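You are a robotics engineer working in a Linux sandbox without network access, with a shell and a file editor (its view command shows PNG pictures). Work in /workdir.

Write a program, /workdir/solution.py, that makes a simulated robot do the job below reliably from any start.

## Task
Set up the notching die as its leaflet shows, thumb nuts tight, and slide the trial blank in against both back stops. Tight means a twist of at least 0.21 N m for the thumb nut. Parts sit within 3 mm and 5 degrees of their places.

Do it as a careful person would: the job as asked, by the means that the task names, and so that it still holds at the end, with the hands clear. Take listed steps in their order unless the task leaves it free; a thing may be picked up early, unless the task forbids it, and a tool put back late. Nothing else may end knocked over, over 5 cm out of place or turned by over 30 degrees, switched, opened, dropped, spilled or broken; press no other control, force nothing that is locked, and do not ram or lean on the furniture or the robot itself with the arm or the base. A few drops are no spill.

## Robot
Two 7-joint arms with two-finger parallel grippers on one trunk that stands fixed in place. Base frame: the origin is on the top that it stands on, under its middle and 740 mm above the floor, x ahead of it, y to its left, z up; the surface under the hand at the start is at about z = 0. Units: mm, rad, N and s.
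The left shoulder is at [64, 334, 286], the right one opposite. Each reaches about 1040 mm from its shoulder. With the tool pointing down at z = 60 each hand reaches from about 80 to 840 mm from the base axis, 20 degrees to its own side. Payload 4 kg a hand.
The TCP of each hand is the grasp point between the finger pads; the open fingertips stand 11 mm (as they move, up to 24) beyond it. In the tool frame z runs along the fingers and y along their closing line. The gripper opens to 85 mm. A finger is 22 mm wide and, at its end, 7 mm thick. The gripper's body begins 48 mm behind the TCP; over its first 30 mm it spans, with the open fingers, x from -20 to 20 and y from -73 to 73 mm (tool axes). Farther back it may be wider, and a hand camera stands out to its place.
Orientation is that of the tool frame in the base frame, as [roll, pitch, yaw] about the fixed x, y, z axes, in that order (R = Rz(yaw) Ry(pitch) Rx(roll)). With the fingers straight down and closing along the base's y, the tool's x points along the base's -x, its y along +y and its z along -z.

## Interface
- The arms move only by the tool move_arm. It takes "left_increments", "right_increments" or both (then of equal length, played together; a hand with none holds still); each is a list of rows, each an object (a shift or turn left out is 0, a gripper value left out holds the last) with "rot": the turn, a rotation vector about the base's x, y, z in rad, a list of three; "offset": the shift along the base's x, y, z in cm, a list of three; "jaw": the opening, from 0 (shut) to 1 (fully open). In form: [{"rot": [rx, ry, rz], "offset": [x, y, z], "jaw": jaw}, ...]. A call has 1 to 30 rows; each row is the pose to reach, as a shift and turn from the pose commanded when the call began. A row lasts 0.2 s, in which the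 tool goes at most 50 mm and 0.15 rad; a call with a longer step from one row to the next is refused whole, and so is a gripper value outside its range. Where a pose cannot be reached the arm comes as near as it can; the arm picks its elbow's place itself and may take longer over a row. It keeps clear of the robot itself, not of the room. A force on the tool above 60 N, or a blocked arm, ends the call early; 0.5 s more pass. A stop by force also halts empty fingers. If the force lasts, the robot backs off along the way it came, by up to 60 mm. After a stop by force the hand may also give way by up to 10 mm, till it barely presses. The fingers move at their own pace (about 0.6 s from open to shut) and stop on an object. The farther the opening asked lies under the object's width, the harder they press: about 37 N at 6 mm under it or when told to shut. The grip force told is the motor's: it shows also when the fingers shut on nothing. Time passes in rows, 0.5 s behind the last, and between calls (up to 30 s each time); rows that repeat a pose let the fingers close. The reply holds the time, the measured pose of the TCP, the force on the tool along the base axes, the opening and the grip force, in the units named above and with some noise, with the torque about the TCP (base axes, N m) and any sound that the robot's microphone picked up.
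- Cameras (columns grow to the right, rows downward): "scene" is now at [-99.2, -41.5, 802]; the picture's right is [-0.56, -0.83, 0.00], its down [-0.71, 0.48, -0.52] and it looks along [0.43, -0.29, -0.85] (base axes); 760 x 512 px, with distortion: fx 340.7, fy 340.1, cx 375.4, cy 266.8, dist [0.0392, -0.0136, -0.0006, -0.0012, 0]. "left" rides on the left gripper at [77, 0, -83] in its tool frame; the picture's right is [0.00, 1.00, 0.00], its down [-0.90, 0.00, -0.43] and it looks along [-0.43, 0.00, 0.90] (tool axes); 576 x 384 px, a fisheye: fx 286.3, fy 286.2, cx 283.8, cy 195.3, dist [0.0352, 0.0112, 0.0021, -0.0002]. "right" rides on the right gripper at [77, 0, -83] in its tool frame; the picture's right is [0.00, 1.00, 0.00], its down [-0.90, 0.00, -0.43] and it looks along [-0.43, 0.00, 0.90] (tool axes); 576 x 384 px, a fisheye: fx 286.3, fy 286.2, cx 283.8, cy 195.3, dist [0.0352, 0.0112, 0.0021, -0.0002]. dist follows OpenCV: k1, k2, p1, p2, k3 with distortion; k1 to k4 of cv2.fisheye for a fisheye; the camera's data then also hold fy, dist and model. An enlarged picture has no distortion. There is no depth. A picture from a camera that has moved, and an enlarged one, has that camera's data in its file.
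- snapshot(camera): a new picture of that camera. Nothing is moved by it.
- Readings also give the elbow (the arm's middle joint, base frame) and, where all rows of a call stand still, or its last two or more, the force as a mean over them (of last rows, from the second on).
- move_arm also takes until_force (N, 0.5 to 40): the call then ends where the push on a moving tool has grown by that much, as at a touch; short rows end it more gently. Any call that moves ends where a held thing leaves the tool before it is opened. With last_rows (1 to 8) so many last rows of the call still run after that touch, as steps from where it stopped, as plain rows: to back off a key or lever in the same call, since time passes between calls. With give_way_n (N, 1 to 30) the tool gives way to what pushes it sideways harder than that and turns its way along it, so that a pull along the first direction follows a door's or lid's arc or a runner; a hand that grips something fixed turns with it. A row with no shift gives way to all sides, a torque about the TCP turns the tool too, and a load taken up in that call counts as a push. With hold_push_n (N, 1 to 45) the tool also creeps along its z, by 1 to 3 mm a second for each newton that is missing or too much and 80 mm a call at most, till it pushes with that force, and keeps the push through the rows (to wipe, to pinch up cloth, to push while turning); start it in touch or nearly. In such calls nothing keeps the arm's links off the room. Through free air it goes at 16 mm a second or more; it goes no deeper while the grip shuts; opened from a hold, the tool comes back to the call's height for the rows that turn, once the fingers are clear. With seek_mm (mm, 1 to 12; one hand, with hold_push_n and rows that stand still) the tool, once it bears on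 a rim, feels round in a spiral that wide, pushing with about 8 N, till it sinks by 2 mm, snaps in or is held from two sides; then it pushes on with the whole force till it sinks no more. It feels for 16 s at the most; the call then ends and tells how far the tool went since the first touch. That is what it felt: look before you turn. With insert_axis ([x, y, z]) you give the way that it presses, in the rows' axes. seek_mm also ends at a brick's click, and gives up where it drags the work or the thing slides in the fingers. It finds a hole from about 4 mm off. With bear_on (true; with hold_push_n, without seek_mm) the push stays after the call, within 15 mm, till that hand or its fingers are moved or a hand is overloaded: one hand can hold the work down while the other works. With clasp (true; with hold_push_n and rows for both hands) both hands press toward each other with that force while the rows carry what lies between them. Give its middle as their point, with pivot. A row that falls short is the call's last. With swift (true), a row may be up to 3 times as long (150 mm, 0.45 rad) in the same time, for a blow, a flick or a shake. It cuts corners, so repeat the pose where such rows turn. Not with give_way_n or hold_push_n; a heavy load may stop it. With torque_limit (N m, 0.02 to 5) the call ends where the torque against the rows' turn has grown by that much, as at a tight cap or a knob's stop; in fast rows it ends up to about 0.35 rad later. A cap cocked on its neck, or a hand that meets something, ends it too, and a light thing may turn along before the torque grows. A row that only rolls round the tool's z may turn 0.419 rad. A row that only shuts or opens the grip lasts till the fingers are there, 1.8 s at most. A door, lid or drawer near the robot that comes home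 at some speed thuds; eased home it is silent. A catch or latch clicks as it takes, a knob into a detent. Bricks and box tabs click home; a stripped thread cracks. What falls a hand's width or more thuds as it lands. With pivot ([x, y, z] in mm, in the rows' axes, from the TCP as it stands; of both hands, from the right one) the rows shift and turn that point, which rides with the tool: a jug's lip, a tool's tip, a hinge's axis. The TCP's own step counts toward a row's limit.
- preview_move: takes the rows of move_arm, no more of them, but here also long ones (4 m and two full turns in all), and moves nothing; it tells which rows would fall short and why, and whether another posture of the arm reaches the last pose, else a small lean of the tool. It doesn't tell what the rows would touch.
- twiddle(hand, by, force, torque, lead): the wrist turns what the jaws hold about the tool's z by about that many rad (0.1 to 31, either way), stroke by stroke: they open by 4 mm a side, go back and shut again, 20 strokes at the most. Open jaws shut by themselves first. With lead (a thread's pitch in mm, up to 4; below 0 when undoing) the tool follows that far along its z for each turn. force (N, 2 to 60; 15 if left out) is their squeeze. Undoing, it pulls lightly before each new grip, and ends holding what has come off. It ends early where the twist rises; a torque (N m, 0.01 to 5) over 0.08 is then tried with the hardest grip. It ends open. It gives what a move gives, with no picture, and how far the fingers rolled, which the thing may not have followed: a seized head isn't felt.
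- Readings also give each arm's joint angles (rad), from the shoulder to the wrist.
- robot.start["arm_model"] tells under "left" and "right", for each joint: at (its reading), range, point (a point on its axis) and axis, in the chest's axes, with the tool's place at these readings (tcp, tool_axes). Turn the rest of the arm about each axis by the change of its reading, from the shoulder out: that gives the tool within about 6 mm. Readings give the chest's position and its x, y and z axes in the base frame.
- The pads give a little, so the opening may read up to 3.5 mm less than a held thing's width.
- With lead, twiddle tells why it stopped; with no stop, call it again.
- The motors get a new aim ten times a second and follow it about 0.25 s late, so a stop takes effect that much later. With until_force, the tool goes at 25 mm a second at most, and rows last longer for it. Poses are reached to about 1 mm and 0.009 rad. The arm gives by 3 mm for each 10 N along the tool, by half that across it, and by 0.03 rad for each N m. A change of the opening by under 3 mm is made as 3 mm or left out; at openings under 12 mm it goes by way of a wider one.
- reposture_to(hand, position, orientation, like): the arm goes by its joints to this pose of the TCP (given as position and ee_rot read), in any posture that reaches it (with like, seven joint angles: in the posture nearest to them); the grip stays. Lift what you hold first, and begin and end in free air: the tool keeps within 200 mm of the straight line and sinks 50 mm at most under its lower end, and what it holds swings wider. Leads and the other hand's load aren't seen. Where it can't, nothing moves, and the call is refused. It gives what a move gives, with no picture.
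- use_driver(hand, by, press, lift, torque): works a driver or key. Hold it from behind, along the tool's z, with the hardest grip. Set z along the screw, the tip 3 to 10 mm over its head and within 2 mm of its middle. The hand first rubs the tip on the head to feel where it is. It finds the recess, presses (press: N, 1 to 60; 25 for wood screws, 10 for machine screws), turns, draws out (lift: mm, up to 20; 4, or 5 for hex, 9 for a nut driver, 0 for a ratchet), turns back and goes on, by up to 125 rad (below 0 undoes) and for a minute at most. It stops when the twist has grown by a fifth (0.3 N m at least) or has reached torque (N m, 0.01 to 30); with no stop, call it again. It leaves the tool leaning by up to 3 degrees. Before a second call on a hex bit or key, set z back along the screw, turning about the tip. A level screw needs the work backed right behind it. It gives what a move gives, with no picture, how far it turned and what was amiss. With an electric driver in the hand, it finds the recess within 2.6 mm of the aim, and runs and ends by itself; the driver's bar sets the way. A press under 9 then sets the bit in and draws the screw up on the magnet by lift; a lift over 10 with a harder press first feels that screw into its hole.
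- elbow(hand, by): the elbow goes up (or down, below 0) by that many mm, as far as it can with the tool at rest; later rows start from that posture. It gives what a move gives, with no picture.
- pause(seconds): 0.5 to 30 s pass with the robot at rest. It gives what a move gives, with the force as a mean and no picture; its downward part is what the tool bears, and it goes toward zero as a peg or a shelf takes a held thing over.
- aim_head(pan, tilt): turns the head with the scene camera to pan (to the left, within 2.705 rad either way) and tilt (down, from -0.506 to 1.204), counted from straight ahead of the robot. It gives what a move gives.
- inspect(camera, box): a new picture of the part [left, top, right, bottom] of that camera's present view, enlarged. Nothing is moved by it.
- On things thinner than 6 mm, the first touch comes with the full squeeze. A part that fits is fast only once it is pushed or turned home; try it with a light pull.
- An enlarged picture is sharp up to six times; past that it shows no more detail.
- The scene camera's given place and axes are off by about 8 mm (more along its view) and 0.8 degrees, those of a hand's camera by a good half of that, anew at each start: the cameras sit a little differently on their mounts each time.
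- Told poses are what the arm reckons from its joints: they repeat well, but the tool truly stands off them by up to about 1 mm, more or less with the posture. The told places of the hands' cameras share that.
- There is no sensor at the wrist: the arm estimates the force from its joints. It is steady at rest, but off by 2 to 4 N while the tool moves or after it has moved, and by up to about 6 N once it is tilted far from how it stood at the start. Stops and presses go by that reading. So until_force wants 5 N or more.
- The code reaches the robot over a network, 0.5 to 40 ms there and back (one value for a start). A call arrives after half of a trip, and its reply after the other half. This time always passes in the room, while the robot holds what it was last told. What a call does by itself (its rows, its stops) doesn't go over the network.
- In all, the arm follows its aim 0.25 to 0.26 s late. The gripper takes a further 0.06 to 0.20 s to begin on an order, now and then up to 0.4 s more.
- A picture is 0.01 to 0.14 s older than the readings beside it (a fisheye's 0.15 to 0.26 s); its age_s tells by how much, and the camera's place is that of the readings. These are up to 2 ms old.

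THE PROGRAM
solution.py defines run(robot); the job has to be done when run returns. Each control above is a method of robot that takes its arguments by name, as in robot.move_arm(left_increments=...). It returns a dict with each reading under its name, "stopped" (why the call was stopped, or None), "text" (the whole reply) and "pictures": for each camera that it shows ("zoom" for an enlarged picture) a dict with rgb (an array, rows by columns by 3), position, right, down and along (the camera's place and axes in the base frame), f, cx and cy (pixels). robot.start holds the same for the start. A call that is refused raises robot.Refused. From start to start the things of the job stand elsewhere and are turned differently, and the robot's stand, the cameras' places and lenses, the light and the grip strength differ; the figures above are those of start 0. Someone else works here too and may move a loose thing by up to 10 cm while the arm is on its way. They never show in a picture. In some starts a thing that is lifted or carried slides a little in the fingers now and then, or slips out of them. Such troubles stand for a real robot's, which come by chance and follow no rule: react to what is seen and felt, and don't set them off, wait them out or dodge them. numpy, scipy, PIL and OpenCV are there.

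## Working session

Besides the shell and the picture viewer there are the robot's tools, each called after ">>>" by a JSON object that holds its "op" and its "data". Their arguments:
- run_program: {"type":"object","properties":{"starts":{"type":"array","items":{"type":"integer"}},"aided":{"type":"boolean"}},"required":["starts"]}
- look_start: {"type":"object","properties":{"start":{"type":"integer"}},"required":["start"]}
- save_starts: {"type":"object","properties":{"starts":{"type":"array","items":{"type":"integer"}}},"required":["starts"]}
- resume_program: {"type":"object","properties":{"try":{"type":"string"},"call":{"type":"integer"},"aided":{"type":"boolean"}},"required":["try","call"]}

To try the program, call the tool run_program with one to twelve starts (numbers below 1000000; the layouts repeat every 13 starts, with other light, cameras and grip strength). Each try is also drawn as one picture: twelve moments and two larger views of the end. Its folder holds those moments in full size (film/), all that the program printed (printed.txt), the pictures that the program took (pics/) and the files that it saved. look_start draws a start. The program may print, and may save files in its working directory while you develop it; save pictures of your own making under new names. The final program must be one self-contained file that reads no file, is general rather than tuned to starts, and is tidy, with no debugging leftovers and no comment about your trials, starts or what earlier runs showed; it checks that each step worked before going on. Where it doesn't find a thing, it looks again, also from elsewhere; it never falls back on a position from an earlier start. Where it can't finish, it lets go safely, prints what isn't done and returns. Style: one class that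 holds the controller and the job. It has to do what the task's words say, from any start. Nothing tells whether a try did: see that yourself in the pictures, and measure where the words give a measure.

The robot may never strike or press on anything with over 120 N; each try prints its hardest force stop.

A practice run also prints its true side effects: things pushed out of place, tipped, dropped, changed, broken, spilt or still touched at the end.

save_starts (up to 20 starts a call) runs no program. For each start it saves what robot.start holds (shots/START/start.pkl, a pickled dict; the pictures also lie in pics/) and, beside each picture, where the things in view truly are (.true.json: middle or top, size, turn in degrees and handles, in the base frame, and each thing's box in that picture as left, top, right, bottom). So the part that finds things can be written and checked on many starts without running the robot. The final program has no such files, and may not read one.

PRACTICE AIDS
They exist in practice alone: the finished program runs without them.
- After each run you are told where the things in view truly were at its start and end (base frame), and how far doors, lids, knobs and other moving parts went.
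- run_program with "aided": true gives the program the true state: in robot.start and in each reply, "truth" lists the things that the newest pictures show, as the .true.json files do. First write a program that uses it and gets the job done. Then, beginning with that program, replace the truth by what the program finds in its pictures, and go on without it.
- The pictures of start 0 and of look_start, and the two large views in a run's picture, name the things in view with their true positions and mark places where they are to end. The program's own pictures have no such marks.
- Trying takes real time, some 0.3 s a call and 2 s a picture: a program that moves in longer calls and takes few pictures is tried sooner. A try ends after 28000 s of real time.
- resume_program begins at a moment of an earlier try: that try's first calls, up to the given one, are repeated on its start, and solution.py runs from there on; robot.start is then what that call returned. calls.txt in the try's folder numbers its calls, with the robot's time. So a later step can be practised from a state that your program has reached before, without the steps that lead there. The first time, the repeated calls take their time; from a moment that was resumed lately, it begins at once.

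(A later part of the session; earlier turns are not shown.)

```bash
cd /workdir && sed -n 1,440p dev/p3_cls.py
```

```text
# ---------------------------------------------------------------------------- controller and job

AIR = 16.0
STRIDE = np.array([1, 1, 1, 1, 1, 1, 0.5])
ROUNDS, TRIES = 24, 8
DRAG_FORCE = 28
TWIST = 0.35
PLACES = np.array([(-200, -330), (120, -330), (120, 0), (120, 330), (-200, 330), (-200, 0)])
MOUNT_ERROR = np.array([4, 4, 7, 0.007, 0.007, 0.007])
DIE_BODIES = len(SHAPES["die"].bodies)


def loose_thing(kind, pose, match, doubt):
    """A part as it was sighted; failed lists the tool poses in which it was tried before."""
    return SimpleNamespace(kind=kind, pose=pose, match=match, doubt=doubt, loose=True, failed=[])


class DieSetter:
    """Finds the die and its parts and puts them together, with whichever arm suits each step.

    A step that did not work raises RuntimeError and is tried again; LookupError ends the job.
    """

    def __init__(self, robot):
        self.robot, self.readings = robot, dict(robot.start)
        chest, axes = np.array(self.readings["chest position"]), np.array(self.readings["chest axes"])
        self.shoulder = {}
        for hand in HANDS:
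            foot, hinge = self.readings["arm_model"][hand]["point"][:2]
            self.shoulder[hand] = chest + np.array([foot[0], foot[1], hinge[2]]) @ axes
        self.mishaps = (RuntimeError, robot.Refused)
        self.mount = {}
        self.offset = {hand: np.zeros(3) for hand in HANDS}
        self.refused = {hand: [] for hand in HANDS}
        self.dead_ends = {hand: [] for hand in HANDS}
        self.active = None
        self.die = None
        self.things = []
        self.mistakes = []
        self.last_seen = {}
        self.fallen = set()
        self.eyes = []
        self.load = None
        self.stand = None
        self.fed = False
        self.undone = [f"setting the {kind}s" for kind in STEPS] + ["tightening the nuts", "sliding the blank in"]
        self.mat = np.zeros(GRID.shape[:2], bool)
        self.stuff = np.zeros(GRID.shape[:2], bool)
        self.map_obstacles()

    # ------------------------------------------------------------------ readings and plain moves

    def command(self, control, **arguments):
        """Calls one of the robot's controls; returns why it was stopped, or None."""
        self.readings.update(getattr(self.robot, control)(**arguments))
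        stopped = self.readings["stopped"]
        if self.load and ("left the tool" in (stopped or "") or not self.holding(self.load)):
            raise RuntimeError(f"the {self.load.thing.kind} slipped")
        return stopped

    def tool(self, hand):
        spin = Rotation.from_euler("xyz", self.readings[f"{hand}_ee_rot"]).as_rotvec()
        return shift(*(self.readings[f"{hand}_position"] + self.offset[hand])) @ turn(spin)

    def joints(self, hand):
        return SIGNS[hand] * self.readings[f"{hand}_joint angles"]

    def opening(self, hand):
        return int(np.clip(round(self.readings[f"{hand}_opening"]), 0, OPEN))

    def carries(self, hand):
        return self.load is not None and self.load.hand == hand

    def nearer_hand(self, pose=None):
        """The hand whose arm stands nearer to a pose, by default to the die."""
        place = (self.die if pose is None else pose)[:3, 3]
        return min(HANDS, key=lambda hand: np.linalg.norm(self.shoulder[hand] - place))

    def rows(self, hand, poses, opening=None):
        start, rows = self.tool(hand), []
        for pose in poses:
            vector = difference(start, pose)
            rows.append({"offset": (vector[:3] / 10).tolist(), "rot": vector[3:].tolist()})
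            if opening is not None:
                rows[-1]["jaw"] = float(opening / OPEN)
        return {f"{hand}_increments": rows}

    def follow(self, hand, poses, step=48.0, rest=0, opening=None, **options):
        """Leads the tool through poses, at most step mm a row; returns why it was stopped."""
        poses = list(poses) + [poses[-1]] * rest
        while poses:
            path = [self.tool(hand)]
            for pose in poses:
                start, vector = path[-1], difference(path[-1], pose)
                length, angle = apart(start, pose)
                count = int(max(length / step, angle / 0.14)) + 1
                path += [advanced(start, vector * k / count) for k in range(1, count + 1)]
            stopped = self.command("move_arm", **self.rows(hand, path[1:22], opening), **options)
            if stopped:
                return stopped
            if apart(self.tool(hand), path[:22][-1])[0] > 25:
                return "the arm fell short"
            poses = path[22:]
        return None

    def move(self, hand, *poses, **options):
        """Like follow, for free air, where nothing may stop the tool.

        Rows count from the commanded pose, which lies beyond the tool's while that presses on
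        something. What is left over from such a start is made up for.
        """
        stopped = self.follow(hand, poses, **options)
        if not stopped and apart(self.tool(hand), poses[-1])[0] > 2.5:
            stopped = self.follow(hand, poses[-1:], **options)
        length, angle = apart(self.tool(hand), poses[-1])
        if stopped or length > 4 or angle > 0.05:
            raise RuntimeError(f"the {hand} hand did not get through: {stopped or 'it fell short'}")

    def reposture(self, hand, joints):
        """Goes to a posture by the joints; returns False if the robot refuses to."""
        tool = forward(self.shoulder[hand], joints)[2]
        angles = Rotation.from_matrix(tool[:3, :3]).as_euler("xyz")
        try:
            stopped = self.command("reposture_to", hand=hand, position=(tool[:3, 3] - self.offset[hand]).tolist(),
                                   orientation=angles.tolist(), like=(SIGNS[hand] * joints).tolist())
        except self.robot.Refused:
            return False
        if stopped:
            raise RuntimeError(f"the {hand} arm did not get through: {stopped}")
        return True

    # ------------------------------------------------------------------ keeping clear

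    def map_obstacles(self):
        """Turns the bench map into distances from low clutter, bulky things and the leaflets."""
        x, middle = GRID[..., 0], 330 if self.die is None else self.die[0, 3]
        unknown = ~broad(self.mat, 26) & ~footprint(self.bodies(), 12)
        leaflets = np.logical_or.accumulate(broad(unknown & (x > middle + 110), 56), axis=0)
        bulky = broad(unknown & (x > middle - 100), 56)
        self.barriers = [(distance_to(self.stuff) - CELL / 2, HOLDER_TOP, 0), (distance_to(bulky), 110, 0),
                         (distance_to(leaflets) - 10, 275, 0.3)]
        fall = self.mat[:-5].mean(1) - self.mat[5:].mean(1)
        self.wall = max(middle + 340, x[(fall * (x[5:, 0] > middle + 340)).argmax(), 0])

    def bodies(self, without=None):
        """The solid bodies of the die and of all known things that are not in a hand."""
        found = [] if self.die is None else placed(SHAPES["die"].bodies, self.die)
        for thing in self.things:
            if thing is not without and not (self.load and thing is self.load.thing):
                found += placed(SHAPES[thing.kind].bodies, thing.pose)
        return found

    def surroundings(self, hand, without=None, other=None):
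        """What an arm has to keep clear of. The other arm is in a given posture, holds something, or is parked."""
        mate, bodies = HANDS[hand == "left"], self.bodies(without)
        if other is None and self.carries(mate):
            other = self.joints(mate)
            bodies += placed(SHAPES[self.load.thing.kind].bodies, self.tool(mate) @ inverse(self.load.grip))
        joints = self.parked(mate) if other is None else other
        tool = forward(self.shoulder[mate], joints)[2]
        robot = TRUNK + links(self.shoulder[mate], joints)
        robot.append((moved(tool, (20, 0, -110)), moved(tool, (0, 0, -50)), 85))
        return SimpleNamespace(bodies=bodies, robot=robot)

    def room(self, hand, joints, around, opening, load=None, floor=None):
        """The least gap that a posture leaves, less a reserve for the arm and for the robot itself.

        load holds points of a carried thing in the tool frame; floor is the height to stay above.
        """
        tool = forward(self.shoulder[hand], joints)[2]
        column, upper, fore, wrist = links(self.shoulder[hand], joints)
        local = gripper(opening).points[::1 if floor is None else 3]
        local = local if load is None else np.vstack([local, load])
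        arm = np.vstack([np.linspace(start, end, 8) for start, end, _ in (fore, wrist)])
        points = np.vstack([moved(tool, local), arm])
        radii = np.r_[np.zeros(len(local)), np.full(len(arm), fore[2])]
        gaps = np.r_[np.where(local[:, 2] < -30, points[:len(local), 2] - 3, 99), arm[:, 2]]
        if floor is not None:
            gaps = np.minimum(gaps, points[:, 2] - floor)
        gaps = np.minimum(gaps, self.wall - 10 - points[:, 0])
        for distance, height, lean in self.barriers:
            beside = distance[cells(points - lean * points[:, 2:] * X)]
            gaps = np.minimum(gaps, np.maximum(beside, points[:, 2] - height))
        low, high = points.min(0), points.max(0)
        for body in around.bodies:
            if np.linalg.norm(body.middle.clip(low, high) - body.middle) < body.reach + 75:
                gaps = np.minimum(gaps, (points @ body.planes[:, :3].T + body.planes[:, 3]).max(1))
        gaps[len(local):] -= 10
        for start, end, radius in around.robot + [column]:
            gaps = np.minimum(gaps, segment_distance(points, start, end) - radius - 12)
        own = np.r_[:len(local), len(local) + 10:len(points)]
        gaps[own] = np.minimum(gaps[own], segment_distance(points[own], *upper[:2]) - upper[2] - 12)
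        return (gaps - radii).min()

    def nearest(self, hand, tool, joints):
        """The posture for a tool pose that lies nearest to a given one, or None if it is far."""
        options = postures(self.shoulder[hand], tool)
        best = min(options, key=lambda q: np.linalg.norm(q - joints), default=None)
        return best if best is not None and abs(best - joints).max() < 1.2 else None

    def route(self, hand, start, goal, around, opening, load, effort=1500):
        """Postures that lead to a goal through free air when the joints go straight between them, or None."""
        def room(joints):
            return self.room(hand, joints, around, opening, load, floor=30)

        def free(joints):
            return (allowed(joints, 0.03) and all(abs(joints - q).max() > 0.2 for q in self.refused[hand])
                    and room(joints) >= min(air, *(gap - 2 + air * np.linalg.norm(joints - q) for q, gap in ends)))

        ends, air, hints = [(joints, room(joints)) for joints in (start, goal)], AIR, []
        for joints in (start, goal):
            lifted = joints
            for rise in (60, 140, 220, 300):
                lifted = self.nearest(hand, shift(z=rise) @ forward(self.shoulder[hand], joints)[2], lifted)
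                if lifted is None:
                    break
                hints.append(lifted)
            for lean, bend in ((0.1, 1.6), (-0.3, 1.75)):
                hints += [np.r_[joints[0], lean, 0, bend, wrist] for wrist in
                          (joints[4:], *((0, np.pi - lean - bend, roll) for roll in (start[6], goal[6])))]
        chain = shortest([start, goal] + list(filter(free, hints)), free)
        for air in (AIR, AIR / 2):
            chain = chain or explored(start, goal, hints, free, effort // 2)
        return chain

    def access(self, hand, joints, around, opening, load):
        """A cost for the way from a posture out to the parked one; infinite if none is found."""
        outside = np.r_[self.parked(hand)[:6], joints[6]]
        for cost, effort in ((0, 0), (2.5, 300)):
            if self.route(hand, joints, outside, around, opening, load, effort):
                return cost
        return np.inf

    def travel(self, hand, goal, opening=None):
        """Takes an arm to a posture through free air, once the other arm is out of the way."""
        if not self.carries(HANDS[hand == "left"]):
            self.park(HANDS[hand == "left"])
        self.go(hand, goal, opening)

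    def go(self, hand, goal, opening=None):
        """Takes an arm to a posture, by another way wherever the robot refuses one."""
        mate, self.active = HANDS[hand == "left"], hand
        load = cargo(self.load.thing.kind, self.load.grip) if self.carries(hand) else None
        around = self.surroundings(hand, other=None if self.carries(mate) else self.joints(mate))
        self.refused[hand].clear()
        for stride in (1.3, 0.5, 0.5, 0.3, 0.3):
            route = self.route(hand, self.joints(hand), goal, around, self.opening(hand), load)
            if route is None:
                break
            steps = [joints for start, end in zip(route, route[1:]) for joints in
                     np.linspace(start, end, int((abs(end - start) * STRIDE).max() / stride) + 2)[1:]]
            refused = next((joints for joints in steps if not self.reposture(hand, joints)), None)
            if refused is None or abs(self.joints(hand) - goal).max() < 0.35:
                return self.move(hand, forward(self.shoulder[hand], goal)[2], rest=1, opening=opening)
            if stride < 1 and min(abs(refused - end).max() for end in (goal, self.joints(hand))) > 0.25:
                self.refused[hand].append(refused)
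        self.dead_ends[hand].append(goal)
        raise RuntimeError(f"the {hand} arm finds no free way")

    def shunned(self, hand, joints):
        """A cost for postures like those to which no way was found before."""
        return 3 * sum(abs(joints - end).max() < 0.4 for end in self.dead_ends[hand])

    def parked(self, hand):
        """The posture of an arm that is turned aside, high above the bench."""
        side = np.sign(self.shoulder[hand][1])
        return np.array([1.65 * side, 0.08, 0, 1.64, 0, 1.42, self.joints(hand)[6].clip(-2.5, 2.5)])

    def park(self, hand):
        if abs(self.joints(hand) - self.parked(hand)).max() > 0.25:
            self.go(hand, self.parked(hand))

    # ------------------------------------------------------------------ looking

    def picture(self, camera, box):
        self.command("inspect", camera=camera, box=[int(edge) for edge in box])
        view = make_view(self.readings["pictures"]["zoom"], self.mount.get(camera, np.eye(4)))
        robot = TRUNK[:3] + [link for hand in HANDS for link in links(self.shoulder[hand], self.joints(hand))
                             [:2 if hand == camera else 4]]
        view.screens = [rod(start, end, radius + 8) for start, end, radius in robot]
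        for hand in HANDS:
            if hand == camera:
                tool = view.told @ inverse(CAMERA)
                self.offset[hand] = tool[:3, 3] - self.readings[f"{hand}_position"]
            view.screens += placed(gripper(self.opening(hand)).bodies, self.tool(hand))
        return view

    def look(self, hand, point, half):
        """An enlarged picture from a hand's camera of what lies within half mm of a point."""
        lens = self.robot.start["pictures"][hand]
        size = np.array(lens["rgb"].shape[1::-1])
        local = moved(inverse(self.tool(hand) @ CAMERA @ self.mount.get(hand, np.eye(4))), point)
        aside = np.hypot(*local[:2]) + 1e-6
        centre = (lens["cx"], lens["cy"]) + lens["f"] * np.arctan2(aside, local[2]) * local[:2] / aside
        reach = min(lens["f"] * np.arctan(half / np.linalg.norm(local)), size[1] / 2)
        centre = centre.clip(reach, size - reach)
        return self.picture(hand, np.r_[centre - reach, centre + reach])

    def look_from_afar(self, hands, point, distance, half, earlier=()):
        """Takes a hand to where it has a clear view of a point, unlike the earlier views, and looks."""
        options = []
        for hand, yaw, tilt in product(hands, YAWS, (0, 0.3, -0.3, 0.6)):
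            upright = turn(Z, yaw) @ turn(Y, tilt) @ DOWN
            sight = moved(upright @ CAMERA @ turn(X, 0.2), (0, 0, distance))
            tool = shift(*(point - sight)) @ upright
            for joints in postures(self.shoulder[hand], tool, [0])[:1]:
                alike = [apart(eye, tool @ CAMERA) for eye in earlier]
                cost = (0.3 * np.linalg.norm(joints - self.joints(hand)) + strain(joints) + abs(tilt)
                        + 2 * (hand != self.active) + self.shunned(hand, joints)
                        + sum(4 * np.exp(-(length / 400) ** 2 - (angle / 1.1) ** 2) for length, angle in alike))
                options.append((cost, hand, joints, moved(tool, CAMERA[:3, 3])))
        ring = point + np.c_[circle(0, 0, half / 2, 8), np.zeros(8)]
        robot = [rod(*link) for hand in HANDS for link in
                 links(self.shoulder[hand], self.joints(hand))[:4 if self.carries(hand) else 1]]
        robot += [rod(*part) for part in TRUNK[:3]]
        options.sort(key=lambda option: option[0] + 3 * hidden(ring, option[3], robot, 0).mean())
        for _, hand, joints, _ in options:
            if self.room(hand, joints, self.surroundings(hand), int(OPEN), floor=30) > AIR:
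                self.travel(hand, joints, OPEN)
                return self.look(hand, point, half)
        raise RuntimeError("no hand can get a view of the place")

    def find_die(self):
        """Finds the die with the head's camera and makes sure of it with a hand's."""
        height, width = self.robot.start["pictures"]["scene"]["rgb"].shape[:2]
        for pan in (None, 0.0, -0.8, 0.8):
            if pan is not None:
                for hand in HANDS:
                    self.park(hand)
                self.command("aim_head", pan=pan, tilt=1.0)
                self.command("pause", seconds=0.5)
            view = self.picture("scene", (0, 0, width, height))
            shown = ~silhouette(view, view.screens, 0)
            for pose in patches(view, "die", colours(view, shown), shown, 0.28)[:2]:
                if self.calibrate(self.nearer_hand(pose), pose):
                    return True
        raise RuntimeError("the die was not found")

    def calibrate(self, hand, rough):
        """Measures the die and how a hand's camera is mounted, from three sides."""
        earlier, views, poses = [], [], []
        for side in (0, 1, -1, 0, 1, -1):
            distance, half = (310, 240) if side else (420, 330)
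            view = self.look_from_afar([hand], moved(rough, (0, 95 * side, SHOE_TOP)), distance, half, earlier)
            earlier.append(view.eye)
            shown = ~silhouette(view, view.screens, 4)
            found = patches(view, "die", colours(view, shown), shown, 0.45)
            if not found and not views:
                return False
            if found:
                pose, share = align([view], "die", found[0], (5, 5, 3, 0.01, 0.01, 0.04))
                rough = pose if share > 0.7 or not views else rough
                if share > 0.7:
                    views.append(view)
                    poses.append(pose)
            if len(views) == 3:
                break
        if len(views) < 3:
            return False
        points = SHAPES["die"].edges[::5, :3]

        def misfit(values):
            mount, die = nudge(values[:6]), shift(*values[6:8]) @ turn(Z, values[8])
            errors = [project(view, moved(view.eye @ inverse(view.told @ mount) @ die, points))
                      - project(view, moved(pose, points)) for view, pose in zip(views, poses)]
            kept = (values[6:] - first[6:]) * (30, 30, 9000) * (self.die is not None)
            return np.r_[np.ravel(errors) * 3 / np.sqrt(len(points)), values[:6] / MOUNT_ERROR, kept]

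        known = rough if self.die is None else self.die
        first = np.r_[np.zeros(6), known[:2, 3], heading(known[:3, 0])]
        fit = least_squares(misfit, first, x_scale="jac")
        self.mount[hand] = nudge(fit.x[:6])
        self.die = shift(*fit.x[6:8]) @ turn(Z, fit.x[8])
        self.last_fit = fit
        for view in views:
            view.eye = view.told @ self.mount[hand]
            self.take_in(view)
        return True

    def take_in(self, view):
        """Brings the list of loose things and the bench map up to date with a picture."""
        fixed = placed(SHAPES["die"].bodies, self.die)
        for thing in self.things:
            if not thing.loose:
                fixed += placed(SHAPES[thing.kind].bodies, thing.pose)
        shown = ~silhouette(view, view.screens, 4) & ~silhouette(view, fixed, 2)
        if shown.mean() < 0.05:
            return
        layers = colours(view, shown)
        seen = overhead(view, shown, 0) > 0.99
        green = seen & (overhead(view, layers["mat"], 0) > 0.5)
        mat = broad(green, 10)
        for thing in [thing for thing in self.things if thing.loose]:
            form, eye = SHAPES[thing.kind], view.eye[:3, 3]
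            rays = moved(thing.pose, 0.4 * form.middle + 0.6 * form.edges[:, :3]) - eye
            if mat[cells(eye - rays * eye[2] / np.minimum(rays[:, 2:], -1))].mean() > 0.85:
                self.forget(thing)
        for kind, pose, match in sightings(view, layers, shown, fixed, self.fallen):
            self.note(kind, pose, match, apart(view.eye, pose)[0])
        for thing in self.loose("stop"):
            if seen[cells(thing.pose[:3, 3])] and hollow(view, centre("stop", thing.pose)):
                self.dismiss(thing)
        explained = overhead(view, silhouette(view, self.bodies(), 5), 0) > 0
        self.mat |= mat
        self.stuff |= broad(seen & ~green & ~explained, 6)
        self.stuff &= ~self.mat & ~footprint(self.bodies(), 4)
        self.map_obstacles()

    def knows(self, thing):
        return any(thing is other for other in self.things)

    def forget(self, thing):
        self.things = [other for other in self.things if other is not thing]
        self.last_seen[thing.kind] = thing.pose[:2, 3]

    def lose(self, thing):
        """Notes that a thing has fallen, and may now lie anyhow."""
        self.forget(thing)
        self.fallen.add(thing.kind)

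    def dismiss(self, thing):
        """Strikes off something that was taken for a part by mistake."""
        self.things = [other for other in self.things if other is not thing]
        self.mistakes.append((thing.kind, thing.pose))

    def note(self, kind, pose, match, distance):
        """Lists a sighted thing, unless something at its place was seen better before."""
        doubt = distance / match ** 2
        if abs(pose[1, 3] - self.die[1, 3]) > 620:
            return
        rivals = [thing for thing in self.things if thing.loose and overlap(thing.kind, thing.pose, kind, pose)]
        if any(overlap(*mistake, kind, pose) for mistake in self.mistakes if distance > 300):
            return
        for thing in rivals:
            unmoved = np.linalg.norm(centre(thing.kind, thing.pose) - centre(kind, pose)) < 12
            if thing.doubt < doubt and (unmoved or thing.kind != kind):
                return
        same = next((thing for thing in rivals if thing.kind == kind), None)
```

```bash
cd /workdir && sed -n 441,880p dev/p3_cls.py
```

```text
        for thing in rivals:
            if thing is not same:
                self.forget(thing)
        if same is None:
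            self.things.append(loose_thing(kind, pose, match, doubt))
            return
        reversed_ = kind in ("gauge", "blank") and pose[:3, 0] @ same.pose[:3, 0] < 0
        same.pose, same.doubt, same.match = pose @ turn(Z, np.pi * reversed_), doubt, match

    def survey(self, places, distance, kind=None, wanted=99):
        """Looks at places on the bench, from new sides if a kind is sought, till enough of it is known."""
        views = []
        for x, y in places:
            if len(self.loose(kind)) < wanted:
                earlier = self.eyes if kind else ()
                views.append(self.look_from_afar(list(self.mount), np.array([x, y, 0]), distance, 300, earlier))
                self.eyes.append(views[-1].eye)
                self.take_in(views[-1])
        return views

    def seek(self, kind, views):
        """Lists a fallen part that leans on something or lies on top of it, if several pictures agree on it."""
        bodies, colour = self.bodies(), LOOKS[kind].colour
        painted = [(body, "yellow" if body.middle[2] < SHOE_TOP else "pale") for body in bodies[:DIE_BODIES]]
        painted += [(body, LOOKS[thing.kind].colour) for thing in self.things if thing.kind in LOOKS
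                    for body in placed(SHAPES[thing.kind].bodies, thing.pose)]
        reliefs, poses = [relief([body for body in bodies if body.reach > least]) for least in (0, 25)], []
        for view in views:
            shown, alike = ~silhouette(view, view.screens, 4), False
            for body, paint in sorted(painted, key=lambda item: item[0].middle[2]):
                alike = np.where(silhouette(view, [body], 2 * (paint == colour)), paint == colour, alike)
            layers = colours(view, shown)
            for raised in (0, 25, 50, 75):
                for rough in patches(view, kind, layers, shown & ~alike, 0.35, raised - 40 * (kind == "blank"))[:3]:
                    for guess, heights in product(guesses(kind, rough, True), reliefs):
                        pose = draped(kind, guess, heights)
                        if abs(pose[2, 3] - guess[2, 3] - raised) < 22 and all(
                                sum(np.divide(apart(pose, other), (6, 0.15))) > 1 for other in poses):
                            poses.append(pose)
        fits = [align(views, kind, pose, (4, 4, 2, 0.05, 0.05, 2 * slack(kind, pose)), bodies) for pose in poses]
        fits = [(pose, share) for pose, share in fits if share > 0.7 and all(
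            np.linalg.norm(centre(kind, pose) - centre(kind, thing.pose)) > 10
            for thing in self.things if thing.kind == kind)]
        if fits:
            pose, share = max(fits, key=lambda fit: fit[1])
            self.things.append(loose_thing(kind, pose, share, 200))

    def loose(self, kind):
        """The loose things of a kind, the surest first."""
        return sorted((thing for thing in self.things if thing.loose and thing.kind == kind),
                      key=lambda thing: -thing.match)

    def find(self, kind, wanted=1):
        """The loose things of a kind. Looks round the place where one went missing, and all over if none is known."""
        if kind in self.last_seen:
            self.search(kind, self.last_seen.pop(kind), min(wanted, len(self.loose(kind)) + 1))
        for places, distance in ((PLACES, 400), (0.6 * PLACES, 330), (1.4 * PLACES, 400), (0.8 * PLACES[::-1], 330)):
            self.survey(self.die[:2, 3] + places, distance, kind, 1)
            if not self.loose(kind):
                self.mistakes.clear()
                self.search(kind, self.die[:2, 3], 1)
        if not self.loose(kind):
            raise LookupError(f"no {kind} was found")
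        return self.loose(kind)

    def search(self, kind, place, wanted):
        views = self.survey(3 * [place], 340, kind, wanted)
        if len(self.loose(kind)) < wanted and kind in self.fallen:
            self.seek(kind, views)

    def free_bench(self, thing):
        """The distance of each cell of the bench map from all that is neither bare mat nor that thing."""
        own = footprint(placed(SHAPES[thing.kind].bodies, thing.pose), 14) & ~self.stuff
        gaps = ~broad(~(self.mat | own), 8)
        return distance_to(~gaps | self.stuff | footprint(self.bodies(thing), 0))

    def free_spots(self, thing):
        """Poses in which a thing could rest on the bench near where it is, with room all round."""
        room = self.free_bench(thing) > SHAPES[thing.kind].size.max() / 2 + 35
        room &= (GRID[..., 0] > 230) & (abs(GRID[..., 1] - self.die[1, 3]) < 420)
        away, spots = np.linalg.norm(GRID - thing.pose[:2, 3], axis=2), []
        rests = [np.eye(4)] + TUMBLED.get(thing.kind, [])
        while room.any() and len(spots) < 12 * len(rests):
            spot = GRID[room][away[room].argmin()]
            spots += [shift(*spot) @ turn(Z, yaw) @ rest for yaw, rest in product(YAWS[::3], rests)]
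            room &= np.linalg.norm(GRID - spot, axis=2) > 90
        return spots

    # ------------------------------------------------------------------ planning

    def way(self, hand, stations, around):
        """Cost and first posture of a short way through stations (tool pose, opening, load), or None."""
        for last in postures(self.shoulder[hand], stations[-1][0])[:3]:
            joints, least, effort = last, np.inf, strain(last)
            for tool, opening, load in reversed(stations):
                joints = self.nearest(hand, tool, joints)
                least = -1 if joints is None else min(least, self.room(hand, joints, around, opening, load))
                if least < 0.8:
                    break
            else:
                cost = (effort + strain(joints)) / 3 + 2 * max(0, 1 - least / 9) + self.shunned(hand, joints)
                return SimpleNamespace(cost=cost, joints=joints, last=last, gap=least)
        return None

    def plan_put(self, hand, kind, grip, width, seats, around):
        """The best way to set a held thing on one of the seats, or None."""
        best = None
        for index, seat, tool in placings(kind, grip, width, seats):
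            cost = np.arccos(-tool[2, 2].clip(-1, 1)) ** 2 + 3 * (1 - seat[2, 2])
            if best and cost > best.cost:
                continue
            rise = FREE_ABOVE[kind] + 6 - seat[2, 3] if on_die(seat) else 20
            opening = int(width + 8)
            stations = [(shift(z=rise + 45) @ tool, opening, cargo(kind, grip)),
                        (shift(z=rise) @ tool, opening, None), (shift(z=rise / 2) @ tool, opening, None),
                        (tool, opening, None)]
            way = self.way(hand, stations, around)
            if way:
                way.cost += cost + 0.1 * abs(way.joints[6])
                if best is None or way.cost < best.cost:
                    best = SimpleNamespace(**vars(way), index=index, seat=seat, rise=rise)
        return best

    def ways_out(self, thing, tool):
        """Paths, each with its cost, on which a tool can take a thing up; the empty tool comes the same way.

        A thing that lies by the shoe may first have to be drawn out sideways.
        """
        form = SHAPES[thing.kind]
        outline = moved(inverse(self.die) @ thing.pose, form.edges[:, :3])
        beside, low = (abs(outline[:, :2]) < (120, 175)).all(1).any(), outline[:, 2].min()
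        rise = 20 + (30 * beside if low < 20 else max(0, STUD_TOP - 14 - low))
        outward = tool[:2, 0] / np.linalg.norm(tool[:2, 0])
        outward *= np.sign(outward @ (thing.pose - self.die)[:2, 3])
        for length in (0, 14, 30, 55) if beside and low < 20 else (0,):
            drawn = shift(*(length * outward), 0.8 * (length > 0)) @ tool
            lifted = shift(z=rise) @ drawn
            yield length / 60, [tool, drawn, lifted, lifted @ shift(z=-85)]

    def plan_pick(self, thing, seats):
        """The best way to take a thing so that it can be set on one of the seats, or None."""
        best, kind, puts = None, thing.kind, {}
        around = {hand: self.surroundings(hand, thing) for hand in HANDS}
        for (cost, grip, width), hand in product(grasps(kind, thing.pose), HANDS):
            tool, load, ways = thing.pose @ grip, cargo(kind, grip), []
            cost += 1.2 * (hand != self.active) + 1.2 * (hand not in self.mount)
            cost += 3 * sum(sum(np.divide(apart(tool, failed), (15, 0.3))) < 1 for failed in thing.failed)
            limit, shut = best.cost if best else np.inf, (tool, int(width), None)
            if cost >= limit or not next(placings(kind, grip, width, seats), None):
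                continue
            if not self.way(hand, [(tool, int(width + 8), None), shut], around[hand]):
                continue
            for (effort, path), (extra, spare) in product(self.ways_out(thing, tool), ((0, 18), (0.7, 8))):
                if cost + effort + extra >= min([limit] + [way.cost for way in ways]):
                    continue
                (_, drawn, lifted, hover), opening = path, int(width + spare)
                aloft = [hover, lifted @ shift(z=-40), lifted @ shift(z=-15), lifted, (lifted + drawn) / 2]
                way = self.way(hand, [(pose, opening, load) for pose in aloft]
                               + [(drawn, opening, None), (tool, opening, None), shut], around[hand])
                if way:
                    way.cost += cost + effort + extra + 3 * max(0, 1 - way.gap / 4)
                    ways.append(SimpleNamespace(**vars(way), thing=thing, hand=hand, grip=grip, width=width,
                                                opening=opening, path=path))
            way = min(ways, key=lambda way: way.cost, default=None)
            if way is None or way.cost >= limit:
                continue
            key = hand, *(inverse(grip)[:, 2:] if kind in ROUND else grip).round(2).flat
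            if key not in puts:
                puts[key] = self.plan_put(hand, kind, grip, width, seats, around[hand])
            way.cost += (puts[key].cost if puts[key] else np.inf) + 0.08 * abs(way.joints - self.joints(hand)).max()
            best = way if way.cost < limit else best
        return best

    # ------------------------------------------------------------------ taking and setting down

    def set_jaws(self, hand, opening):
        self.follow(hand, [self.tool(hand)], opening=opening)

    def holding(self, load):
        opening, force = self.readings[f"{load.hand}_opening"], self.readings[f"{load.hand}_grasp_force"]
        return max(0.35, load.width - 4.5) < opening < load.width + 2.5 and force > 10

    def pick(self, plan):
        """Takes a thing as planned. Returns False, with nothing touched, if it lies otherwise."""
        thing, hand, kind = plan.thing, plan.hand, plan.thing.kind
        if hand not in self.mount:
            self.mount[hand] = np.eye(4)
            self.calibrate(hand, self.die)
            return False
        self.travel(hand, plan.joints, plan.opening)
        planned, half = thing.pose, SHAPES[kind].size.max() / 2
        views = [self.look(hand, centre(kind, thing.pose), half + 85)]
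        self.take_in(views[0])
        if not self.knows(thing):
            return False
        spread = (2, 2, 2.5 if kind == "stop" else 0.5, 0, 0, 0 if kind in ROUND and not lying(planned) else 3 / half)
        for near in (False, True):
            tool, drawn, lifted, hover = thing.pose @ inverse(planned) @ plan.path
            if near:
                self.move(hand, lifted @ shift(z=-20), rest=2)
                views.append(self.look(hand, centre(kind, thing.pose), half + 20))
            pose, share = align(views, kind, thing.pose, spread, self.bodies(thing))
            if share < 0.55:
                self.move(hand, hover)
                self.dismiss(thing)
                return False
            thing.pose = pose
            length, angle = misplaced(kind, pose, planned)
            if not near and (length > np.clip(plan.gap - 1.5, 1.2, 3) or angle > 0.06):
                return False
        tool, drawn, lifted, hover = thing.pose @ inverse(planned) @ plan.path
        thing.failed.append(tool)
        self.move(hand, lifted)
        stopped = self.follow(hand, [drawn, tool], step=3.5, rest=1, until_force=9)
        if not stopped or apart(self.tool(hand), tool)[0] < 1.5:
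            self.set_jaws(hand, 0)
        load = SimpleNamespace(thing=thing, hand=hand, width=plan.width, grip=inverse(thing.pose) @ self.tool(hand))
        if not self.holding(load):
            self.set_jaws(hand, plan.opening)
            self.move(hand, shift(*drawn[:2, 3] - self.tool(hand)[:2, 3]) @ self.tool(hand), lifted, hover, step=15)
            raise RuntimeError(f"the {kind} was not gripped")
        self.load = load
        if self.follow(hand, [drawn, lifted], step=5, until_force=25):
            self.follow(hand, [drawn], step=5, until_force=12)
            self.let_go(70)
            raise RuntimeError(f"the {kind} is caught under something")
        self.mat |= footprint(placed(SHAPES[kind].bodies, thing.pose), 0) & ~self.stuff
        self.move(hand, hover, step=25)
        return True

    def set_aside(self, spots):
        """Sets the load down on the bench, at one of some spots."""
        load, hand = self.load, self.load.hand
        plan = self.plan_put(hand, load.thing.kind, load.grip, load.width, spots, self.surroundings(hand))
        if plan is None:
            raise RuntimeError(f"there is no place to set the {load.thing.kind} down")
        self.travel(hand, plan.joints)
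        tool = seating(load.thing.kind, plan.seat, load.grip, load.width)
        self.move(hand, shift(z=plan.rise) @ tool, step=20)
        self.follow(hand, [shift(z=-1) @ tool], step=3, rest=1, until_force=8)
        self.let_go(60)

    def slides(self, thing):
        """Paths of one or two legs on which a thing can slide over free bench, the shortest first."""
        edge = moved(thing.pose, SHAPES[thing.kind].edges[:, :3])
        blocked = (self.free_bench(thing) < 5) & ~footprint(placed(SHAPES[thing.kind].bodies, thing.pose), 4)

        def reach(start, direction, lengths):
            steps = np.arange(0, lengths[-1] + 5, 4.0)
            hits = blocked[cells(edge + start + steps[:, None, None] * direction)].any(0)
            return [start + length * direction for length in lengths if not hits[steps < length + 4].any()]

        directions = np.c_[circle(0, 0, 1, 24), np.zeros(24)]
        corners = [end for direction in directions[::2] for end in reach(0, direction, (22, 44))]
        paths = [[end] for direction in directions for end in reach(0, direction, (12, 22, 34, 50, 75, 110, 160, 220))]
        paths += [[corner, end] for corner, direction in product(corners, directions)
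                  for end in reach(corner, direction, (60, 110, 170, 230))]
        return sorted(((np.linalg.norm(np.diff([0 * X] + path, axis=0), axis=1).sum() / 90 + 0.3 * len(path), path)
                       for path in paths), key=lambda slide: slide[0])

    def plan_drag(self, thing):
        """The best way to slide a thing, with the fingertips on its top, to where it can be pinched."""
        kind, around, presses, best = thing.kind, {hand: self.surroundings(hand, thing) for hand in HANDS}, [], None
        for (cost, tool, opening), hand in product(pressings(kind, thing.pose), HANDS):
            stations = [(shift(z=20) @ tool @ shift(z=-80), opening, None), (shift(z=12) @ tool, opening, None),
                        (tool, opening, None)]
            way = len(presses) < 40 and self.way(hand, stations, around[hand])
            if way:
                presses.append((cost + way.cost + 1.2 * (hand not in self.mount), hand, stations, way.joints))
        presses = sorted(presses, key=lambda press: press[0])[:12]
        pinching = {}
        for cost, path in self.slides(thing) if presses else ():
            if best and cost + presses[0][0] > best.cost:
                break
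            goal = tuple((path[-1] / 6).round())
            if goal not in pinching:
                pinching[goal] = self.pinching_cost(kind, shift(*path[-1]) @ thing.pose, around)
            for effort, hand, stations, joints in presses:
                total = cost + effort + pinching[goal]
                if total >= (best.cost if best else np.inf):
                    break
                (hover, opening, _), _, (tool, _, _) = stations
                points = [point for a, b in zip([0 * X] + path, path) for point in np.linspace(a, b, 6)[1:]]
                along = [(shift(*point) @ tool, opening, None) for point in points]
                if self.way(hand, stations + along + [(shift(*path[-1]) @ hover, opening, None)], around[hand]):
                    best = SimpleNamespace(cost=total, hand=hand, joints=joints, tool=tool, opening=opening, path=path)
        return best

    def pinching_cost(self, kind, pose, around):
        """How hard it would be to take a thing if it lay in some pose."""
        for tilt, hand in product(TILTS[[0, 3, 4]], sorted(HANDS, key=lambda hand: hand not in self.mount)):
            for cost, grip, width in grasps(kind, pose, [tilt])[:2]:
                way = self.way(hand, [(shift(z=rise) @ pose @ grip, int(width + 18), cargo(kind, grip) if rise else None)
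                                      for rise in (100, 20, 0)], around[hand])
                if way:
                    return 2 * cost + 1.5 * way.cost + 1.2 * (hand not in self.mount)
        return np.inf

    def drag(self, thing, plan):
        hand, planned = plan.hand, thing.pose
        self.travel(hand, plan.joints, plan.opening)
        hover = self.tool(hand)
        self.take_in(self.look(hand, centre(thing.kind, planned), 160))
        if not self.knows(thing) or misplaced(thing.kind, thing.pose, planned)[0] > 6:
            return
        self.move(hand, shift(z=12) @ plan.tool, step=20)
        stopped = self.follow(hand, [shift(z=-6) @ plan.tool], step=3, until_force=6)
        start = self.tool(hand)
        if stopped:
            self.follow(hand, 6 * [start] + [shift(*point) @ start for point in plan.path], rest=1,
                        step=3 + np.linalg.norm(plan.path[-1]) / 50, hold_push_n=DRAG_FORCE, insert_axis=[0, 0, -1])
        slid = shift(*(self.tool(hand) - start)[:2, 3])
        self.follow(hand, [shift(z=15) @ self.tool(hand)], step=5)
        thing.pose, thing.doubt = slid @ planned, np.inf
        self.move(hand, slid @ hover, step=20, rest=2)
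        self.take_in(self.look(hand, centre(thing.kind, thing.pose), 160))

    def bring_out(self, thing):
        """Looks closer at a thing that cannot be taken for its seat and, if that is all, moves it."""
        if thing.doubt > 330:
            self.survey(2 * [thing.pose[:2, 3]], 260, thing.kind)
            thing.doubt = min(thing.doubt, 330)
            return
        spots = self.free_spots(thing)
        plan = self.plan_pick(thing, spots)
        if plan:
            return self.pick(plan) and self.set_aside(spots)
        plan = (thing.kind != "stop" or lying(thing.pose)) and self.plan_drag(thing)
        if plan:
            return self.drag(thing, plan)
        self.dismiss(thing)
        raise RuntimeError(f"the {thing.kind} cannot be reached")

    def let_go(self, rise):
        """Opens the fingers, notes where that leaves the load, and lifts the hand away."""
        load, self.load = self.load, None
        load.thing.pose, load.thing.doubt = self.tool(load.hand) @ inverse(load.grip), np.inf
        self.set_jaws(load.hand, min(load.width + 9, OPEN))
        self.move(load.hand, shift(z=rise) @ self.tool(load.hand), step=15, rest=2)

    def see_load(self, view):
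        """Measures how the load sits between the fingers."""
        load = self.load
        tool = self.tool(load.hand)
        pads = tool @ shift(z=fingertip(load.width) - 6)
        for scale in (1, 4):
            spread = (1.5 * scale, 0.5, 1.5 * scale, 0.008, 0.03 * scale, 0.008)
            pose, share = align([view], load.thing.kind, tool @ inverse(load.grip), spread, frame=pads)
            if share > 0.55:
                load.grip = inverse(pose) @ tool
                return pose
        raise RuntimeError(f"the {load.thing.kind} is not seen in the fingers")

    def see_die(self, view, screens=()):
        """The die's pose as one picture has it, so that the camera's errors cancel out."""
        screens = self.bodies()[DIE_BODIES:] + list(screens)
        die, share = align([view], "die", self.die, (1, 1, 1, 0, 0, 0.004), screens)
        return die if share > 0.6 else self.die

    def line_up(self, seat, heights):
        """Holds the load over a seat on the die, measuring both in one picture; returns the seat as seen."""
        load, kind = self.load, self.load.thing.kind
        local = inverse(self.die) @ seat
        for number, rise in enumerate(heights + 3 * heights[-1:]):
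            self.move(load.hand, shift(z=rise) @ seat @ load.grip, step=20, rest=2)
            view = self.look(load.hand, moved(seat, (0, 0, rise - 10)), max(SHAPES[kind].size[0] / 2 + 25, 75))
            held = self.see_load(view)
            seat = self.see_die(view, placed(SHAPES[kind].bodies, held)) @ local
            length, angle = misplaced(kind, held, shift(0, 0, held[2, 3] - seat[2, 3]) @ seat)
            if number >= len(heights) - 1 and length < 0.6 and angle < 0.02:
                break
        return seat

    def put(self, seats):
        """Sets the load on one of the seats and checks it there; returns that seat's number."""
        load, kind, hand = self.load, self.load.thing.kind, self.load.hand
        plan = self.plan_put(hand, kind, load.grip, load.width, seats, self.surroundings(hand))
        if plan is None:
            raise RuntimeError(f"the {kind} cannot be set down as it is held")
        self.travel(hand, plan.joints)
        heights = [plan.rise + 35, plan.rise]
        for attempt in range(3):
            seat = self.line_up(plan.seat, heights[attempt > 0:])
            tool = seating(kind, seat, load.grip, load.width)
            self.follow(hand, [shift(z=-0.8) @ tool], step=2.5, rest=1, until_force=10 + 3 * attempt)
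            if attempt and self.tool(hand)[2, 3] > tool[2, 3] + 2.5:
                self.follow(hand, [self.tool(hand)], rest=2, hold_push_n=12, seek_mm=3, insert_axis=[0, 0, -1])
            if self.tool(hand)[2, 3] < tool[2, 3] + 2.5:
                break
            self.move(hand, shift(z=tool[2, 3] + plan.rise - self.tool(hand)[2, 3]) @ self.tool(hand), step=6)
        else:
            raise RuntimeError(f"the {kind} does not go onto its seat")
        self.let_go(plan.rise + 25)
        self.check_seat(load.thing, hand, plan.seat)
        return plan.index

    def check_seat(self, thing, hand, seat):
        """Makes sure from a picture that a thing sits on its seat."""
        kind, half = thing.kind, SHAPES[thing.kind].size.max() / 2
        view = self.look(hand, centre(kind, seat), max(half + 30, 75))
        die = self.see_die(view)
        spread = (1, 1, 1.5, 0.015, 0.015, 0 if kind in ROUND else 1.5 / half)
        pose, share = align([view], kind, die @ inverse(self.die) @ seat, spread, self.bodies(thing))
        thing.pose = self.die @ inverse(die) @ pose
        length, angle = misplaced(kind, thing.pose, seat)
        if share < 0.6:
            self.lose(thing)
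        if share < 0.6 or length > 2.5 or angle > 0.05:
            raise RuntimeError(f"the {kind} does not sit on its seat")
        thing.loose = False

    def tighten(self, nut):
        """Turns a thumb nut down until its twist rises, and checks that it has come down."""
        hand, width = self.active, SHAPES["nut"].size[1]
        around = self.surroundings(hand, nut)
        for _ in range(3):
            spot = shift(*nut.pose[:2, 3], max(nut.pose[2, 3], STRIPPER_TOP + 3) + 3 + fingertip(width))
            tool = spot @ turn(Z, heading(spot[:3, 3] - self.shoulder[hand])) @ DOWN
            way = self.way(hand, [(shift(z=60) @ tool, 44, None), (tool, 44, None)], around)
            if way is None:
                raise RuntimeError("the nut cannot be reached from above")
            self.travel(hand, way.joints, 44)
            nut.pose = align([self.look(hand, centre("nut", nut.pose), 50)], "nut", nut.pose,
                             (1, 1, 0.5, 0, 0, 0), around.bodies)[0]
            tool[:2, 3] = nut.pose[:2, 3]
            self.move(hand, shift(z=25) @ tool)
            self.follow(hand, [tool], step=4, until_force=10)
            tight = False
            for _ in range(6):
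                stopped = self.command("twiddle", hand=hand, by=31, force=15, torque=TWIST, lead=1.25)
                tight = "twist" in (stopped or "")
                if stopped:
                    break
            self.move(hand, shift(z=60) @ self.tool(hand), step=15, rest=2)
            view = self.look(hand, centre("nut", nut.pose), 50)
            down = shift(*nut.pose[:2, 3], STRIPPER_TOP + 2)
            nut.pose, share = align([view], "nut", down, (0.4, 0.4, 3, 0, 0, 0), around.bodies)
            if tight and share > 0.5 and nut.pose[2, 3] < STRIPPER_TOP + 3.5:
                return True
        raise RuntimeError("the nut does not come tight")
```

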